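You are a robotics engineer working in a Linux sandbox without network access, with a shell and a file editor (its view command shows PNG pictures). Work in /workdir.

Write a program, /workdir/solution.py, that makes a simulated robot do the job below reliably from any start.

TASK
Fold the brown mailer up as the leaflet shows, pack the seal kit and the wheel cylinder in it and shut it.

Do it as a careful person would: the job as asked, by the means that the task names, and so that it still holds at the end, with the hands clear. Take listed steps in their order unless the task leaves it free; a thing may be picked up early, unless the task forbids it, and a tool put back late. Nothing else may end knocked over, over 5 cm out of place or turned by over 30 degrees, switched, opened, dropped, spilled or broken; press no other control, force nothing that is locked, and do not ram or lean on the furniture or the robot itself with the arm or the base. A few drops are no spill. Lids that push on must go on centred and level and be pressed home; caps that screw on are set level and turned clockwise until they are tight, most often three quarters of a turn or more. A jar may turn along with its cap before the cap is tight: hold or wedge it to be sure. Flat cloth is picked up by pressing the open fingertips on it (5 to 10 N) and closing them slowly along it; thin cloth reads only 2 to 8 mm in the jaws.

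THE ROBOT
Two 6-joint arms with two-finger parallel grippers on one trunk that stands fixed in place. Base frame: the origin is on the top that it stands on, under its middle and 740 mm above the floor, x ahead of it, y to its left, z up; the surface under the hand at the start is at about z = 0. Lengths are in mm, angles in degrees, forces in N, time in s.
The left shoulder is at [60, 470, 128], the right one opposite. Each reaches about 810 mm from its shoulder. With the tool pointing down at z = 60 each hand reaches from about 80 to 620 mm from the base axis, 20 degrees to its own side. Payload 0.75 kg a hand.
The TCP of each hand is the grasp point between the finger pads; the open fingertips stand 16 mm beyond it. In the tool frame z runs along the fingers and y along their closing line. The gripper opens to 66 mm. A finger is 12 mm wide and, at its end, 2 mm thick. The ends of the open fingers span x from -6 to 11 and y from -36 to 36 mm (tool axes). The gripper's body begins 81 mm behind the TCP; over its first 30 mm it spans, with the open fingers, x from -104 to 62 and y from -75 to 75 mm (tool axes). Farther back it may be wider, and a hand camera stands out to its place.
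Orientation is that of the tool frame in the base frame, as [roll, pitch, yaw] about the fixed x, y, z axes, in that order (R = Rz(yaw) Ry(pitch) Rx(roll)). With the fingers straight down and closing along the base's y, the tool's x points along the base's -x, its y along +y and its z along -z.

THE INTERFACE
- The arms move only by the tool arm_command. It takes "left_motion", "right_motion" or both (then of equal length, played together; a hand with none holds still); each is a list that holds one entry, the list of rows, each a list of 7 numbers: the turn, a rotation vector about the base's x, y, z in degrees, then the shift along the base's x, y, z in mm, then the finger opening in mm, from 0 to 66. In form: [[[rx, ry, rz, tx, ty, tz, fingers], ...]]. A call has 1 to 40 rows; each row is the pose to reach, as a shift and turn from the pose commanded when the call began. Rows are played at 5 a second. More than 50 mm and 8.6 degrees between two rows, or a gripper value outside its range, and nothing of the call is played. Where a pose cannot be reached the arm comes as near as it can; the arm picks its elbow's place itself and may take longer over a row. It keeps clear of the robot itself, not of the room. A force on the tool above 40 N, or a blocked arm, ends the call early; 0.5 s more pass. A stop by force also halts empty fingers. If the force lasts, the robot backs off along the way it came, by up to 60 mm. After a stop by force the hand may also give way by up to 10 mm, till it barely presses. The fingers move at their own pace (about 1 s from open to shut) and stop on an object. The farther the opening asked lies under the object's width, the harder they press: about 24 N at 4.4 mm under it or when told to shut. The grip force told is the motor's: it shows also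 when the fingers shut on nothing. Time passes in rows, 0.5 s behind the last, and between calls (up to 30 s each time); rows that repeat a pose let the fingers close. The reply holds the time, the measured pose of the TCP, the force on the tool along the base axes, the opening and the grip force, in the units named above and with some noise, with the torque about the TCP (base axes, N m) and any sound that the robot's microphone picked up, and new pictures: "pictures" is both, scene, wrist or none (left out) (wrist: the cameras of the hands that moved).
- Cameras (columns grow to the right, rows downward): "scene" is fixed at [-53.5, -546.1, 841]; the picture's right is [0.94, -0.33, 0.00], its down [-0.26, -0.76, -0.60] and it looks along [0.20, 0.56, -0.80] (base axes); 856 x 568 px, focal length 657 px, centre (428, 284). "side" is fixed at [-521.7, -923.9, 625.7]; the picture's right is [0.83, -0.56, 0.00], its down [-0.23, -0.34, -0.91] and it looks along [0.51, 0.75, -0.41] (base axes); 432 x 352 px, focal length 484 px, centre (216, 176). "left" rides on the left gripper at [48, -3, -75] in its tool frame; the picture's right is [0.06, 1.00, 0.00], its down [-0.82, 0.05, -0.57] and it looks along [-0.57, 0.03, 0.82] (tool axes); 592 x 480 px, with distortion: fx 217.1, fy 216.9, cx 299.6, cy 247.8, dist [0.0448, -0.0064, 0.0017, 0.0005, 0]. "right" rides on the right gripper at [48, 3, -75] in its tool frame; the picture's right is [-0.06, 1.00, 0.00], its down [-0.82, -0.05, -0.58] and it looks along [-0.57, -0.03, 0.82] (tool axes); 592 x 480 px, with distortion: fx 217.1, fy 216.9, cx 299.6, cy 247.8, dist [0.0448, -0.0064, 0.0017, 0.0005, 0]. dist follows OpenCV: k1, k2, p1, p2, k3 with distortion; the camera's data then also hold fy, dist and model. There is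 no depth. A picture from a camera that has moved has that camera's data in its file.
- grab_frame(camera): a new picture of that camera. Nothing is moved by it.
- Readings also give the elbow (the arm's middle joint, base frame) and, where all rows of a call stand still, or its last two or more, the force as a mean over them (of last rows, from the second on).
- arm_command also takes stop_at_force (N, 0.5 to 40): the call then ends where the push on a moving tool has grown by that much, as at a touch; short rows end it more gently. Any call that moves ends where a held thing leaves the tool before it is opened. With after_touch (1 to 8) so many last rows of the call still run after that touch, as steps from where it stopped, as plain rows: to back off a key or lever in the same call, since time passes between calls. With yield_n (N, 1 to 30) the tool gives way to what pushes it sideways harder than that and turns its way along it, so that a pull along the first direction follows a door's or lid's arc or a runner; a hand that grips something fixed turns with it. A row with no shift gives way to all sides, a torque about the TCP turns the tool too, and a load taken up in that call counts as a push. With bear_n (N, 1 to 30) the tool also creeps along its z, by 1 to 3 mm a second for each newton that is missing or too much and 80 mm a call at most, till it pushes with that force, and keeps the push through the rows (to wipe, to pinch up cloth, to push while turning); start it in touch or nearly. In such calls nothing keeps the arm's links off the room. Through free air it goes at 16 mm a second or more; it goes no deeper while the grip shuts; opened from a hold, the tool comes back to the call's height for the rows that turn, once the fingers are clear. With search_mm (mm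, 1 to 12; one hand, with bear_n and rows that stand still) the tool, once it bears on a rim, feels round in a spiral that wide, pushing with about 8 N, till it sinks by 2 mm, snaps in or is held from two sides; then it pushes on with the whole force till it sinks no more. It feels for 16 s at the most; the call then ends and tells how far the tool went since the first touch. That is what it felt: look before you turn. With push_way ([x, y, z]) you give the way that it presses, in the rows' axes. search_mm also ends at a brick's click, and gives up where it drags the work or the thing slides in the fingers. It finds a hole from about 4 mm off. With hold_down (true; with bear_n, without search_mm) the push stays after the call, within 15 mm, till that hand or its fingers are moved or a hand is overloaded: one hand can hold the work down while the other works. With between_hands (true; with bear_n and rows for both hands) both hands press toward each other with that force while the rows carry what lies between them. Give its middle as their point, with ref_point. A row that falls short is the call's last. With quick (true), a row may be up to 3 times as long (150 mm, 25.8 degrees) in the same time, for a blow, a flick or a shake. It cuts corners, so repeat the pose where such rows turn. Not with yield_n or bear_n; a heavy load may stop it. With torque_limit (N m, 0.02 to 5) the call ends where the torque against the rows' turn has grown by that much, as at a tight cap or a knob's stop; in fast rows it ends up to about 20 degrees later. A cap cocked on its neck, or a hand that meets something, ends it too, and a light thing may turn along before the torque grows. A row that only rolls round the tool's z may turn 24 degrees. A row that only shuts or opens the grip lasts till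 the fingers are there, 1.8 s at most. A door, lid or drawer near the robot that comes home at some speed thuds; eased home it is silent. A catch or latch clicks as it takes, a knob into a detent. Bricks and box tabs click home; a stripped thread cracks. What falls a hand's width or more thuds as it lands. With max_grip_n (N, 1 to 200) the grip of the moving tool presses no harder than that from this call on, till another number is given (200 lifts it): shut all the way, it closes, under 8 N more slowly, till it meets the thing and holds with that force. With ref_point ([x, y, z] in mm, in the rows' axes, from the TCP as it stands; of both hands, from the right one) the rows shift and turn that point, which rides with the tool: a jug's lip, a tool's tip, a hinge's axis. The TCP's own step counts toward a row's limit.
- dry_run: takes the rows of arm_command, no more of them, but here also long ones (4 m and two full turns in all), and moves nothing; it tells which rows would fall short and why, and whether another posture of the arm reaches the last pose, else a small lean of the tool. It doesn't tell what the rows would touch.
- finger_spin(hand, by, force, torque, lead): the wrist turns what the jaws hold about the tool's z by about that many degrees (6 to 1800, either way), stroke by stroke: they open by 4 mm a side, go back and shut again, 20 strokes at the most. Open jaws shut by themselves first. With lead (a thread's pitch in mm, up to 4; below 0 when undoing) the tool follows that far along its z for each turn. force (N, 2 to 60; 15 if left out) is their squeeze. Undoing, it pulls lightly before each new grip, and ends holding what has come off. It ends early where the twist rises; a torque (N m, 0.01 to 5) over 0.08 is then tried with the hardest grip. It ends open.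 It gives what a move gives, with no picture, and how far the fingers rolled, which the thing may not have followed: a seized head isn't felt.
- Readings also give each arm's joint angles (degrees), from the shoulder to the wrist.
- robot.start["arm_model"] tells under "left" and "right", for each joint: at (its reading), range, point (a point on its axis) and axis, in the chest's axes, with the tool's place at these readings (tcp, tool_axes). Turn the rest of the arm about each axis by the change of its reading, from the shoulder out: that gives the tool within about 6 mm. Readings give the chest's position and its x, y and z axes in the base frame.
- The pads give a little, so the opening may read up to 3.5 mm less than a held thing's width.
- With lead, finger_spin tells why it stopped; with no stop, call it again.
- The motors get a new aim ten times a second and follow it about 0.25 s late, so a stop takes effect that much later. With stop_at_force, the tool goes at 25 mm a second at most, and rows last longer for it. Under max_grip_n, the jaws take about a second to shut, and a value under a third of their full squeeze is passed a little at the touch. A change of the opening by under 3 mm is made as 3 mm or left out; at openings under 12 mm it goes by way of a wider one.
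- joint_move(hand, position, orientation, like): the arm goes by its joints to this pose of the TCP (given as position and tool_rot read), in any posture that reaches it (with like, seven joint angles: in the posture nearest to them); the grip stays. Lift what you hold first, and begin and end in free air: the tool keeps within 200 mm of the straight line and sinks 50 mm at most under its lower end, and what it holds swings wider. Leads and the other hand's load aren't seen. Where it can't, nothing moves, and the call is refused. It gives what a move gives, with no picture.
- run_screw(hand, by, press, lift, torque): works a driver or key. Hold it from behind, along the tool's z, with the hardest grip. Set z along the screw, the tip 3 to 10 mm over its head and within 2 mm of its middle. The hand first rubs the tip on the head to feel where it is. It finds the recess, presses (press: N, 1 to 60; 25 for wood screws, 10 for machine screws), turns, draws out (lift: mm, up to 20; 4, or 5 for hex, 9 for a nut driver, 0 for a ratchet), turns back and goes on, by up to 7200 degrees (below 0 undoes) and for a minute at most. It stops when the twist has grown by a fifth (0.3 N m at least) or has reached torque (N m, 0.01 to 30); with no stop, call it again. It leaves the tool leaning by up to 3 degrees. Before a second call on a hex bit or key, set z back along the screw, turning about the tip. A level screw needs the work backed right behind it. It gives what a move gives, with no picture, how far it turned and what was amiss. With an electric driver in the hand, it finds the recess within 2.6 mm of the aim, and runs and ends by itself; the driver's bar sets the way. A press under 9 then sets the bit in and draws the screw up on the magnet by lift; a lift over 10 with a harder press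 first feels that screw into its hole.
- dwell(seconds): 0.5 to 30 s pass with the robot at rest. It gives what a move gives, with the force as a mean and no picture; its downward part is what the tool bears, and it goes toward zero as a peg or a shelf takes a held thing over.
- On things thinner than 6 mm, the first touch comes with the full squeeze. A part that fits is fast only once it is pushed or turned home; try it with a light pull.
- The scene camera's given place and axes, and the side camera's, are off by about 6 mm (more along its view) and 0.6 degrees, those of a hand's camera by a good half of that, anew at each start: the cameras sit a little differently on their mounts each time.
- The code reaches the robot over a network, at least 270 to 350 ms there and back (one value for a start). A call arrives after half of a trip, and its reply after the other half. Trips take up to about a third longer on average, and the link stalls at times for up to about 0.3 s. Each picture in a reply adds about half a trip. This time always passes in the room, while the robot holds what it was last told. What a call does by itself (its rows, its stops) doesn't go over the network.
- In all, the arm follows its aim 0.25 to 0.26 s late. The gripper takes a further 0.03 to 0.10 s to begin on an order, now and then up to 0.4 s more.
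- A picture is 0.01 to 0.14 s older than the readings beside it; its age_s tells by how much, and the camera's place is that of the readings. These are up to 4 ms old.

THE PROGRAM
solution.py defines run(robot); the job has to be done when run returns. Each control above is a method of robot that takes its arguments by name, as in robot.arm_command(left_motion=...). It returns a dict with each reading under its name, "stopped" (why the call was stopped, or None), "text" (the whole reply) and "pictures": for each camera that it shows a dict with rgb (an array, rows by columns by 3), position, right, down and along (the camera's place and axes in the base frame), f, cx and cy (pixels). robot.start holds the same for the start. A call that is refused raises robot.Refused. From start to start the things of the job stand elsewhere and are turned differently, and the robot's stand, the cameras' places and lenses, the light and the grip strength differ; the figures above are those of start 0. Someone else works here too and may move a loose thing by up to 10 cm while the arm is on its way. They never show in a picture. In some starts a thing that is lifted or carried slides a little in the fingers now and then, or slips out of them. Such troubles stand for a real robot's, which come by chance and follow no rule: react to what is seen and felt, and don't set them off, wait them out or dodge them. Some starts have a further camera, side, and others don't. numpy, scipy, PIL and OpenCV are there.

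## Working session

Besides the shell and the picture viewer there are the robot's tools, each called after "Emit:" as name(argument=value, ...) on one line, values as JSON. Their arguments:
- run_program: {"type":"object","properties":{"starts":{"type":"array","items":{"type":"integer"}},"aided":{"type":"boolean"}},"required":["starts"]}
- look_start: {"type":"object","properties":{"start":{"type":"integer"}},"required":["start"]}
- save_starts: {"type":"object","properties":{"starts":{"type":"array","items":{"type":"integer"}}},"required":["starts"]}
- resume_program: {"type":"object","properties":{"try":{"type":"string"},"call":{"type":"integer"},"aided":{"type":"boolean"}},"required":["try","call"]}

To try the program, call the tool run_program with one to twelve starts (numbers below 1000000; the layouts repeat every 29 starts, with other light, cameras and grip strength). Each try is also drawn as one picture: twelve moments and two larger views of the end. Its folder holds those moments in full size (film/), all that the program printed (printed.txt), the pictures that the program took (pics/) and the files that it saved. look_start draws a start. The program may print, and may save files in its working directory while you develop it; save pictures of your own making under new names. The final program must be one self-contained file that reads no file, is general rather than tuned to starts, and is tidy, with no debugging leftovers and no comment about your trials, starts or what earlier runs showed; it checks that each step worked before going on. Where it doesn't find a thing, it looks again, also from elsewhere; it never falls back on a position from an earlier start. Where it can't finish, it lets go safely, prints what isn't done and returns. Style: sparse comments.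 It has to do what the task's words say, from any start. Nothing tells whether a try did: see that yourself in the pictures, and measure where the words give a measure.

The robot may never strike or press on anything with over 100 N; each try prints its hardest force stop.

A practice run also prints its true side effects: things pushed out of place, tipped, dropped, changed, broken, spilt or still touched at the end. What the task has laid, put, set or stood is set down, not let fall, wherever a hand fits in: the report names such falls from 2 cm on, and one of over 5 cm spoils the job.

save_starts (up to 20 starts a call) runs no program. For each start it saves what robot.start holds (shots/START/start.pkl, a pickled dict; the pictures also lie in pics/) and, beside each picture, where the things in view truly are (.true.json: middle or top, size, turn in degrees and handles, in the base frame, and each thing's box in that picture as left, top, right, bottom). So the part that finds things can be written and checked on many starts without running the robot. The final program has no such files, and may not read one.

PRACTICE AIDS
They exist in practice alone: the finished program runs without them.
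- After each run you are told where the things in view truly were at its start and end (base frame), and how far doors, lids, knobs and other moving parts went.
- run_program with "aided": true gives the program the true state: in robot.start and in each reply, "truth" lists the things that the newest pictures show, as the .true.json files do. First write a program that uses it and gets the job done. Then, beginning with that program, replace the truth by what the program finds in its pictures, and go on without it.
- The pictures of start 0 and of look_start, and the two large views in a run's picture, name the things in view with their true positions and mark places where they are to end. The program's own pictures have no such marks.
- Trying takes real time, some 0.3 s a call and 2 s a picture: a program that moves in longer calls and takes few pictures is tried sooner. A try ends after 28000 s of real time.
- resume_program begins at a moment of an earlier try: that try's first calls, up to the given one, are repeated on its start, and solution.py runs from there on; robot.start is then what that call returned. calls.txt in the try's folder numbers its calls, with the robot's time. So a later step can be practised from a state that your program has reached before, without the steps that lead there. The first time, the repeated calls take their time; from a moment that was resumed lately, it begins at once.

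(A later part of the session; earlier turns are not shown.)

```bash
cd /workdir; ls
```

```text
__pycache__
a.sh
b.sh
dev
l.sh
mock.py
pics
resume.pkl
rs.py
runs
shots
solution.py
start0
v.py
```

```bash
cd /workdir; cat dev/job.py; cat dev/x1.py
```

```text
class Failed(Exception): pass
UP = A(0, 0, 1)
DOWNWARD = dict(push_way=[0, 0, -1])
def pad(R, width):
    """The tip of the lower finger."""
    a, c = TIP + A(0, width / 2, 0), TIP - A(0, width / 2, 0)
    return a if (R @ a)[2] < (R @ c)[2] else c
def nose(R, way, width=0):
    """How far the fingertips stand out from their middle along a way."""
    C = np.array([(x, y, 16.) for x in (-6, 11) for y in (-width / 2 - 2, width / 2 + 2)])
    return ((C - TIP) @ R.T @ way).max()
def sole(R, width=0):
    """The lowest point of the fingertips, from their middle."""
    C = (np.array([(x, y, 16.) for x in (-6, 11) for y in (-width / 2 - 2, width / 2 + 2)]) - TIP) @ R.T
    w = np.exp(C[:, 2].min() - C[:, 2]); return A(*(w @ C / w.sum())[:2], C[:, 2].min())
def give(h):
    """How far the arm yields upward, in mm per N."""
    return .1 + .9 * (np.linalg.norm((h.tip() - h.kin.point[0])[:2]) / 600) ** 2
def touch(b, h, p, R, off):
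    """Sets a fingertip lightly on the table. Returns the height at which it came to rest."""
    p = p + ((R @ (off - TIP))[2] + nose(R, -UP, h.grip)) * UP
    b.go({h: [(p + 20 * UP, R), (p + 9 * UP,)]}, off=off, speed=8)
    b.settle({h: (p + 6 * UP, R)}, off=off, n=2)
    b.go({h: [(p - max(2, 3 * give(h)) * UP,)]}, off=off, speed=4)
    for _ in range(4):
        z = h.tip(off)[2]; b.go({h: [(h.aimed(off)[0] - 1.5 * UP,)]}, off=off)
        if z - h.tip(off)[2] < .4: break
    log('  touch', h.name[0], 'z %.1f give %.2f pen %.1f' % (h.tip(off)[2] - p[2], give(h), (h.tip(off) - h.aimed(off)[0])[2]), 'F', h.get('force'))
    return h.tip(off)[2]
def hold(b, goals, force=18, **kw):
    """Presses on the card with the fingertips."""
    low = {h: p - sole(R, h.grip) for h, (p, R) in goals.items()}
    b.go({h: [(low[h] + 24 * UP, goals[h][1]), (low[h] + 8 * UP,)] for h in goals}, speed=14)
    b.settle({h: (low[h] + 5 * UP, goals[h][1]) for h in goals}, tol=2, n=1)
    b.go({h: [(low[h],)] for h in goals}, speed=4, hold=0)
    b.go({h: [(low[h],)] for h in goals}, hold=7, bear_n=force, **DOWNWARD, **kw)
    for h in goals: log('  hold', h.name[0], b.box.local(h.tip() - low[h] + b.box.p), 'F', h.get('force'), h.get('torque').tolist())
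def let_go(b, hands, by=60):
    """Lifts hands that pressed. Pressing has shifted their commanded poses, which are set anew."""
    b.go({h: [(h.tip() + 25 * UP,), (h.tip() + 25 * UP - (by - 25) * h.true()[1][:, 2],)] for h in hands}, speed=20, hold=0)
    for h in hands: b.resync(h)
def flip(b, h, hinge, out, length, Q, to):
    """Bends a flat flap up: one fingertip presses on the card by the crease, the jaws draw the other against the flap's edge,
    and the hand turns about the crease. Q gives the hand for each tilt."""
    off = pad(Q(15), 66); other = lambda: h.tip(TIP - (off - TIP) * h.width() / 66); mine = lambda: h.tip(TIP + (off - TIP) * h.width() / 66); tilt = 1.8
    tell = lambda t: log('   ', t, 'out', b.box.local(mine()), 'in', b.box.local(other()), 'tilt %.1f' % tilt, 'F', (h.get('force') @ Rz(b.box.yaw)).round(), 'w', h.width(), h.get('gripper_force'))
    touch(b, h, hinge + out * (length + 2.5), Q(7), off); tell('touch'); table = mine()[2]
    b.go({h: [(h.aimed(off)[0] - 2 * out, Q(tilt))]}, off=off, hold=6, bear_n=18, **DOWNWARD); tell('down'); card = other()[2]
    for _ in range(5):
        miss = mine()[2] - table - max(0, other()[2] - card)
        if -.3 < miss < .4: break
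        tilt += (miss - .1) * .7; b.go({h: [(None, Q(tilt))]}, off=2 * TIP - off, hold=2, bear_n=18, **DOWNWARD); tell('level')
    b.go({h: [(None, None, 45)]}, hold=4, max_grip_n=12); tell('nip')
    p, R = h.true(); pivot = (hinge + 1.5 * UP - p) @ R
    if h.width() > 52:
        b.go({h: [(h.aimed(pivot)[0] - 11 * out, Q(tilt - to))]}, off=pivot, turn=4, bear_n=13, hold=0, **DOWNWARD); tell('flip'); peek(b, 'flip', (h.name,), use=False)
    p = h.tip(pivot); b.go({h: [(p + 10 * UP, None, min(66, h.width() + 4)), (p + 24 * UP, None, 66), (p + 45 * UP + 14 * out, Q(0))]}, off=pivot, speed=12, hold=0, max_grip_n=200); b.resync(h)
def raise_edge(b, h, name, at, heading, length, roll, to=36):
    """at is a point of the flap's crease."""
    m = b.box; Q = lambda t: m.aim(heading, t, roll); off = pad(Q(15), 66); out = lambda: -m.way(*Rz(heading)[:, 0]); flat = at - length * Rz(heading)[:2, 0]
    travel(b, h, (m.at(*flat, 60) + 10 * out(), Q(6)), grip=66, off=off); peek(b, 'before', (h.name,))
    for k in range(3):
        flip(b, h, m.at(*at, 0), out(), length, Q, to); peek(b, 'let', (h.name,), **{name: 13})
        if m.on(name, *flat, 0)[2] > 7: return
    b.bad = 1
def scoop(b, h, name, flat, heading, roll, skew=0, tilt=40):
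    """Gets the lower finger under the raised edge of a flap."""
    m = b.box; R = m.aim(heading + skew, tilt, roll); off = pad(R, 66); out = -m.way(*Rz(heading)[:, 0])
    edge = m.on(name, *flat, 0) * A(1, 1, 0); travel(b, h, (edge + 12 * out + 60 * UP, R), grip=66, off=off); touch(b, h, edge + 9 * out, R, off)
    b.go({h: [(edge - 17 * out + (h.aimed(off)[0][2] + 2) * UP,)]}, off=off, speed=6); show(b, 'under', h, off=off)
def flips(b):
    travel(b, b.R, (A(300, -150, 150), aim(90, 20, 0)))
    b.bad = 0; raise_edge(b, b.L, 'innerR', A(-28, -160), 90, 63, 90)
    raise_edge(b, b.L, 'front', A(-51.5, -38), 0, 65.1, -90)
    raise_edge(b, b.L, 'tuck', A(216.1, -22), 180, 58.1, 90)
    if b.bad: raise Failed('not raised')
def follow(b, h, way, off=TIP, lag=0, most=28, near=2.5, tries=3, loose=None):
    """Goes through poses under load, one at a time, and leads by what the arm has yielded so far."""
    for k, (p, R) in enumerate(way + way[-1:] * tries):
        if b.go({h: [(p + lag, R)]}, speed=9, off=off, hold=0)['stopped']: return None
        lack = p - h.tip(off); log('    lack', lack @ Rz(b.box.yaw), 'lag', (lag + 0 * p) @ Rz(b.box.yaw), 'F', (h.get('force') @ Rz(b.box.yaw)).round(), 'other', (b.L if h is b.R else b.R).get('force').round()) if k >= len(way) - 1 else 0
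        if k >= len(way) - 1 and np.linalg.norm(lack) < near: break
        lag = lag + .85 * lack; lag *= min(1, most / np.linalg.norm(lag))
        if loose is not None: lag -= loose * (lag @ loose - np.clip(lag @ loose, -14, 4 + k))
    return lag
def arc(at, a0, a1, step=9): return [at(a) for a in np.linspace(a0, a1, int(abs(a1 - a0) / step) + 2)[1:]]
def start(b):
    b.L.dq, b.R.dq = DQ0; peek(b, 'start')
def drag(b, x, y, yaw):
    """Moves the blank with both hands, which press on it already."""
    m, hands = b.box, (b.L, b.R)
    for k in range(4):
        spot = {h: (m.local(h.tip()), Rz(-m.yaw) @ h.aimed()[1], h.aimed()[0] - h.tip()) for h in hands}
        turn, step = (yaw - m.yaw) * 1.1, A(x, y, 0) - m.p; n = int(max(abs(turn) / 3, np.linalg.norm(step) / 10)) + 1
        at = lambda p, R, lead, t: (m.p + step * t + Rz(m.yaw + turn * t) @ p + lead, Rz(m.yaw + turn * t * b.along) @ R)
        b.go({h: [at(*spot[h], k / n) for k in range(1, n + 1)] for h in hands}, bear_n=8, **DOWNWARD); show(b, 'moved'); peek(b, 'moved', pose=(x, y, yaw))
        if abs(yaw - m.yaw) < 2.5 and np.linalg.norm(A(x, y, 0) - m.p) < 6: break
def turn1(b):
    m, L, R = b.box, b.L, b.R; b.along = 0
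    goals = {L: (m.at(90, 70, 3), aim(-70, 0, 0)), R: (m.at(0, -145, 3), aim(100, 42, 0))}
    b.go({h: h.swing(p + 70 * UP, Q, 0, TIP) for h, (p, Q) in goals.items()}); hold(b, goals, 6); peek(b, 'pressed')
    drag(b, 148, 166, 53); let_go(b, goals); peek(b, 'shifted', pose=(144, 168, 53))
FLANKS = np.array([(x, y * (2 + .44 * d), -d) for d in np.arange(0, 60, 1.) for x in (min(-8, -5 - .33 * d), max(9, 5 + .33 * d)) for y in (-1, 1)])
def face(m, name, u, v, R, inner=False, steep=-90):
    """Where the shut fingertips are when they bear on a panel's outer (or inner) face, for each angle of its crease.
    Below the angle steep their flank bears on its edge and goes along with that."""
    _, _, out, shape = PANELS[name]; rest = max(np.dot(shape, out)) - np.dot((u, v), out); edge = A(u, v) + rest * A(*out)
    def at(a):
        k = {name: max(a, steep)}; F = m.frames(**k)[name][0]; n = F[:, 2] * (-1 if inner else 1); Q = R(a) if callable(R) else R; P = FLANKS @ Q.T
        return m.on(name, u, v, 3 * inner, **k) - n * (P @ n)[P @ F @ A(*out, 0) < rest].max() + m.on(name, *edge, 0, **{name: a}) - m.on(name, *edge, 0, **k), Q
    return at
def travel(b, h, *poses, grip=0, off=TIP):
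    for p, R in poses: b.go({h: h.swing(p, R, grip, off)}, off=off, hold=0)
def blend(m, a0, a1, R0, R1): return lambda a: m.aim(*(A(*R0) + (A(*R1) - R0) * np.clip((a - a0) / (a1 - a0), 0, 1)))
def crease(b, h, name, at, a0, forces=(20, 23, 25, 26), to=160):
    """Folds a wall over nearly flat, as its crease springs back by half."""
    m = b.box; follow(b, h, arc(at, a0, 140), tries=0); p0 = h.tip(); way = m.way(-.3 * PANELS[name][2][0], 0, -.95); angles = np.arange(175, 120, -5)
    for f in forces:
        b.go({h: [(None,)]}, hold=7, bear_n=f, push_way=[*map(float, way)]); got = np.interp(h.tip()[2], [at(a)[0][2] for a in angles], angles)
        peek(b, 'deep%d' % f, use=False, **{name: 160}); log('    got', got, 'F', h.get('force'), m.local(h.tip()))
        if got >= to: break
    h.sunk(h.tip() - p0 + way * (f - 8) * give(h)); b.go({h: arc(at, 150, 75, 12)})
def hold_outer(b, u, tilt=45):
    m, R = b.box, b.R; Q = m.aim(85 if u < 0 else 97, tilt, 0)
    travel(b, R, (m.at(u, -155, 70), Q)); hold(b, {R: (m.at(u, -141, 3), Q)}, 18); peek(b, 'held')
def back_in(b): hold_outer(b, -8); scoop(b, b.L, 'tuck', (274.2, -22), 180, 90)
chain = lambda a: dict(back=a, lid=a * .2, tuck=12)
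def back_up(b):
    m, L = b.box, b.L; Q = L.aimed()[1]; off = pad(Q, 66); at = lambda a: (m.on('tuck', 254, -22, 0, **chain(a)), Q)
    b.go({L: arc(at, 2, 58, 6)}, off=off, speed=15); peek(b, 'up', use=False, **chain(58))
    b.go({L: arc(at, 58, 22, 6) + [(at(20)[0] + m.way(45, 0, 0),)]}, off=off, speed=20); peek(b, 'free', back=27, lid=1, tuck=10)
    if m.angle['back'] < 10: raise Failed('back')
def back_over(b):
    m, L = b.box, b.L; Q = m.aim(180, 48, 180); edge = m.on('tuck', 274.2, -22, 0); top = lambda a: m.on('tuck', 274.2, -22, 0, **chain(a)) + m.way(-2, 0, -28)
    travel(b, L, (edge + m.way(25, 0, -28), Q))
    b.go({L: [(edge + m.way(-2, 0, -28),)] + [(top(a),) for a in np.linspace(m.angle['back'] + 3, 62, 5)]}, speed=15); peek(b, 'up', use=False, **chain(62))
    at = lambda a: face(m, 'back', np.interp(a, (95, 135), (104, 124)), -60, blend(m, 110, 170, (180, 48, 180), (180, 32, 180)))(a); b.go({L: [at(66)]}, speed=12); peek(b, 'down', use=False, back=66, lid=8, tuck=10)
    crease(b, L, 'back', at, 66); b.go({L: [(at(75)[0] + m.way(30, 0, 0),)]}); b.resync(L); peek(b, 'free', back=89, lid=1, bearL=-38, bearR=-38)
def back_ear(b):
    m, L = b.box, b.L; at = face(m, 'bearR', 78, -120, m.aim(172, 50, 180), steep=75); p, Q = at(m.angle['bearR'] - 22)
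    travel(b, L, (m.at(105, -80, 32), Q)); b.go({L: [(p,)] + arc(at, -50, 50)}, speed=12); peek(b, 'ear', use=False, bearR=50); b.go({L: [(m.at(70, -125, 32),), (m.at(120, -110, 70),)]}); peek(b, 'free', bearR=20)
def turn2(b):
    m, L, R = b.box, b.L, b.R; Q = m.aim(-90, 0, -10); b.along = .7
    travel(b, L, (m.at(150, -40, 280), m.aim(180, 20, 180)), (m.at(-70, 60, 290), Q), (m.at(-70, 60, 80), Q))
    hold(b, {L: (m.at(-70, 60, 3), Q)}, 8); peek(b, 'pressed'); drag(b, 266, 158, 5); let_go(b, [L, R]); peek(b, 'shifted')
def front_in(b): hold_outer(b, 6); scoop(b, b.L, 'front', (-116.6, -38), 0, -90, skew=-18)
def front_up(b):
    m, L = b.box, b.L; Q = L.aimed()[1]; off = pad(Q, 66); at = lambda a: (m.on('front', -100, -38, -5 * min(a / 45, 1), front=a), Q)
    follow(b, L, arc(at, 5, 92), off, tries=0); peek(b, 'up', use=False, front=90)
    b.go({L: arc(at, 92, 40) + [(at(40)[0] + m.way(-30, 10, 5),), (at(40)[0] + m.way(-30, 10, 40),)]}, off=off); peek(b, 'free', front=48)
def front_over(b):
    m, L = b.box, b.L; at = lambda a: face(m, 'front', np.interp(a, (95, 135), (-104, -111)), -62, blend(m, 60, 170, (-32, 42, -160), (-26, 30, -160)))(a); a0 = m.angle['front'] - 12; p, Q = at(a0)
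    travel(b, L, (p + m.way(-15, 15, 50), Q), (p + m.way(-15, 5, 0), Q)); b.go({L: [(p,)]}, speed=12); peek(b, 'ready', use=False)
    crease(b, L, 'front', at, a0, (22, 25, 27, 28)); b.go({L: [(at(75)[0] + m.way(-20, 10, 60),)]}); b.resync(L); peek(b, 'free', front=89, fearL=-38, fearR=-38)
def hold_left(b):
    m, L, R = b.box, b.L, b.R; Q = m.aim(-93, 22, -84)
    travel(b, L, (m.at(-60, 20, 130), Q), (m.at(-18, 80, 100), Q)); hold(b, {L: (m.at(-17, 48, 3), Q)}, 15); let_go(b, [R], 70); peek(b, 'held')
def ear(b, name, e, R0, R1, to=148):
    m, R = b.box, b.R; wall = PANELS[name][0]; keep = m.angle[wall]; m.angle[wall] = 87
    at = face(m, name, 83 * e, -120, blend(m, -35, 145, R0, R1), steep=75); a0 = m.angle[name] - 25; p, Q = at(a0)
    travel(b, R, (p + m.way(-15 * (e > 0), -60, 25), Q), (p + m.way(0, -25, 0), Q)); b.go({R: [(p,)]}, speed=15); peek(b, 'ready', use=False)
    follow(b, R, arc(at, a0, to, 16), tries=1, most=10); peek(b, 'over', use=False, **{name: to - 5})
    b.go({R: [(p - 4 * UP, Q) for p, Q in arc(at, to, 60, 14)] + [(m.at(20 * e - 10, -150, 50),)]}); peek(b, 'free', **{name: 78, wall: keep})
def ear_f(b): ear(b, 'fearR', -1, (32, 28, -63), (30, 33, -63))
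def ear_b(b): ear(b, 'bearR', 1, (38, 45, 173), (35, 38, 173))
def upright(b):
    m, R = b.box, b.R; Q = m.aim(32, 30, -63); at = face(m, 'front', -100, -62, Q); p = at(m.angle['front'] - 12)[0]
    travel(b, R, (p + m.way(-15, -60, 30), Q), (p + m.way(-15, 0, 0), Q)); follow(b, R, [(p, Q), at(85), at(96)], tries=1, most=8); peek(b, 'nudge', use=False, front=95)
    b.go({R: [(at(80)[0],), (p + m.way(-10, 0, 0),), (p + m.way(-10, -90, 60),)]}, speed=12); peek(b, 'free', front=89)
    Q = m.aim(100, 25, 180); wing = lambda a, w: m.on('wingR', 165, -112, -9, back=a, wingR=w); p = wing(m.angle['back'] - 8, 0)
    travel(b, R, (p + m.way(-30, -75, 20), Q), (p + m.way(10, -55, 10), Q)); b.go({R: [(p + m.way(10, 0, 0),), (wing(96, 18),)]}, speed=10); peek(b, 'nudge', use=False, back=96, wingR=18)
    b.go({R: [(wing(80, 0),), (wing(80, 0) + m.way(0, -60, 10),)]}, speed=12); peek(b, 'free', back=89, wingR=3)
def side_in(b): scoop(b, b.R, 'innerR', (-6, -223), 90, -90)
curl = lambda a: dict(outerR=a, topR=6 + a * .12, innerR=6 + a * .1)
def side_up(b):
    m, R = b.box, b.R; Q = R.aimed()[1]; off = pad(Q, 66); at = lambda a: (m.on('innerR', -6, -200, 0, **curl(a)), Q)
    b.go({R: arc(at, 2, 76, 8)}, off=off, speed=15); peek(b, 'up', use=False, **curl(76), fearR=82, bearR=82)
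    b.go({R: arc(at, 76, 25, 8) + [(at(25)[0] + m.way(0, -45, 0),)]}, off=off, speed=20); peek(b, 'free', **curl(36))
def side_over(b):
    m, R = b.box, b.R; Q = lambda t: rotv(m.way(0, -15, 0)) @ m.aim(90, t, 90); lead = lambda w: TIP + A(0, w / 2, 0) * np.sign(Q(0)[:, 1] @ m.way(0, 1, 0))
    e = m.on('innerR', -10, -223, 0); a0 = m.angle['outerR']; top = lambda a: m.on('innerR', -10, -223, 0, **curl(a)) + m.way(0, -9, -20)
    travel(b, R, (e + m.way(0, -60, 60), m.aim(90, 12, 0)), (e + m.way(0, -40, 0), Q(8)), (e + m.way(0, -25, -20), Q(8)), grip=66, off=lead(66)); peek(b, 'ready', use=False)
    b.go({R: [(top(a),) for a in np.linspace(a0, 75, 4)]}, off=lead(66), speed=15); peek(b, 'push', use=False, **curl(75), fearR=85, bearR=85)
    for outer, g, tilt, w in ((84, 50, 10, 66), (86, 90, 12, 66), (90, 120, 12, 50), (90, 150, 8, 30), (90, 165, 4, 20), (90, 172, 2, 16)):
        k = dict(outerR=outer, topR=g / 2, innerR=g / 2); p = m.on('innerR', -10, -204, 0, **k) - Q(tilt) @ (lead(w) - TIP)
        b.go({R: [(p, Q(tilt), w)]}, speed=10); peek(b, 'roll%d' % g, ('right',), use=False, **k, fearR=90, bearR=90)
    b.go({R: [(m.at(-10, -85, 22), Q(0), 0)]}, hold=8); show(b, 'pinch', R); peek(b, 'pinch', ('scene', 'right'), use=False)
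    b.go({R: [(None, None, 30)]}, hold=3); peek(b, 'open', ('scene', 'right'))
def run(robot): steps(robot, [(f.__name__, f) for f in (start, turn1, flips, back_in, back_up, back_over, back_ear, turn2, front_in, front_up, front_over, hold_left, ear_f, ear_b, upright, side_in, side_up, side_over)[:STOP]])
STOP = 18
```

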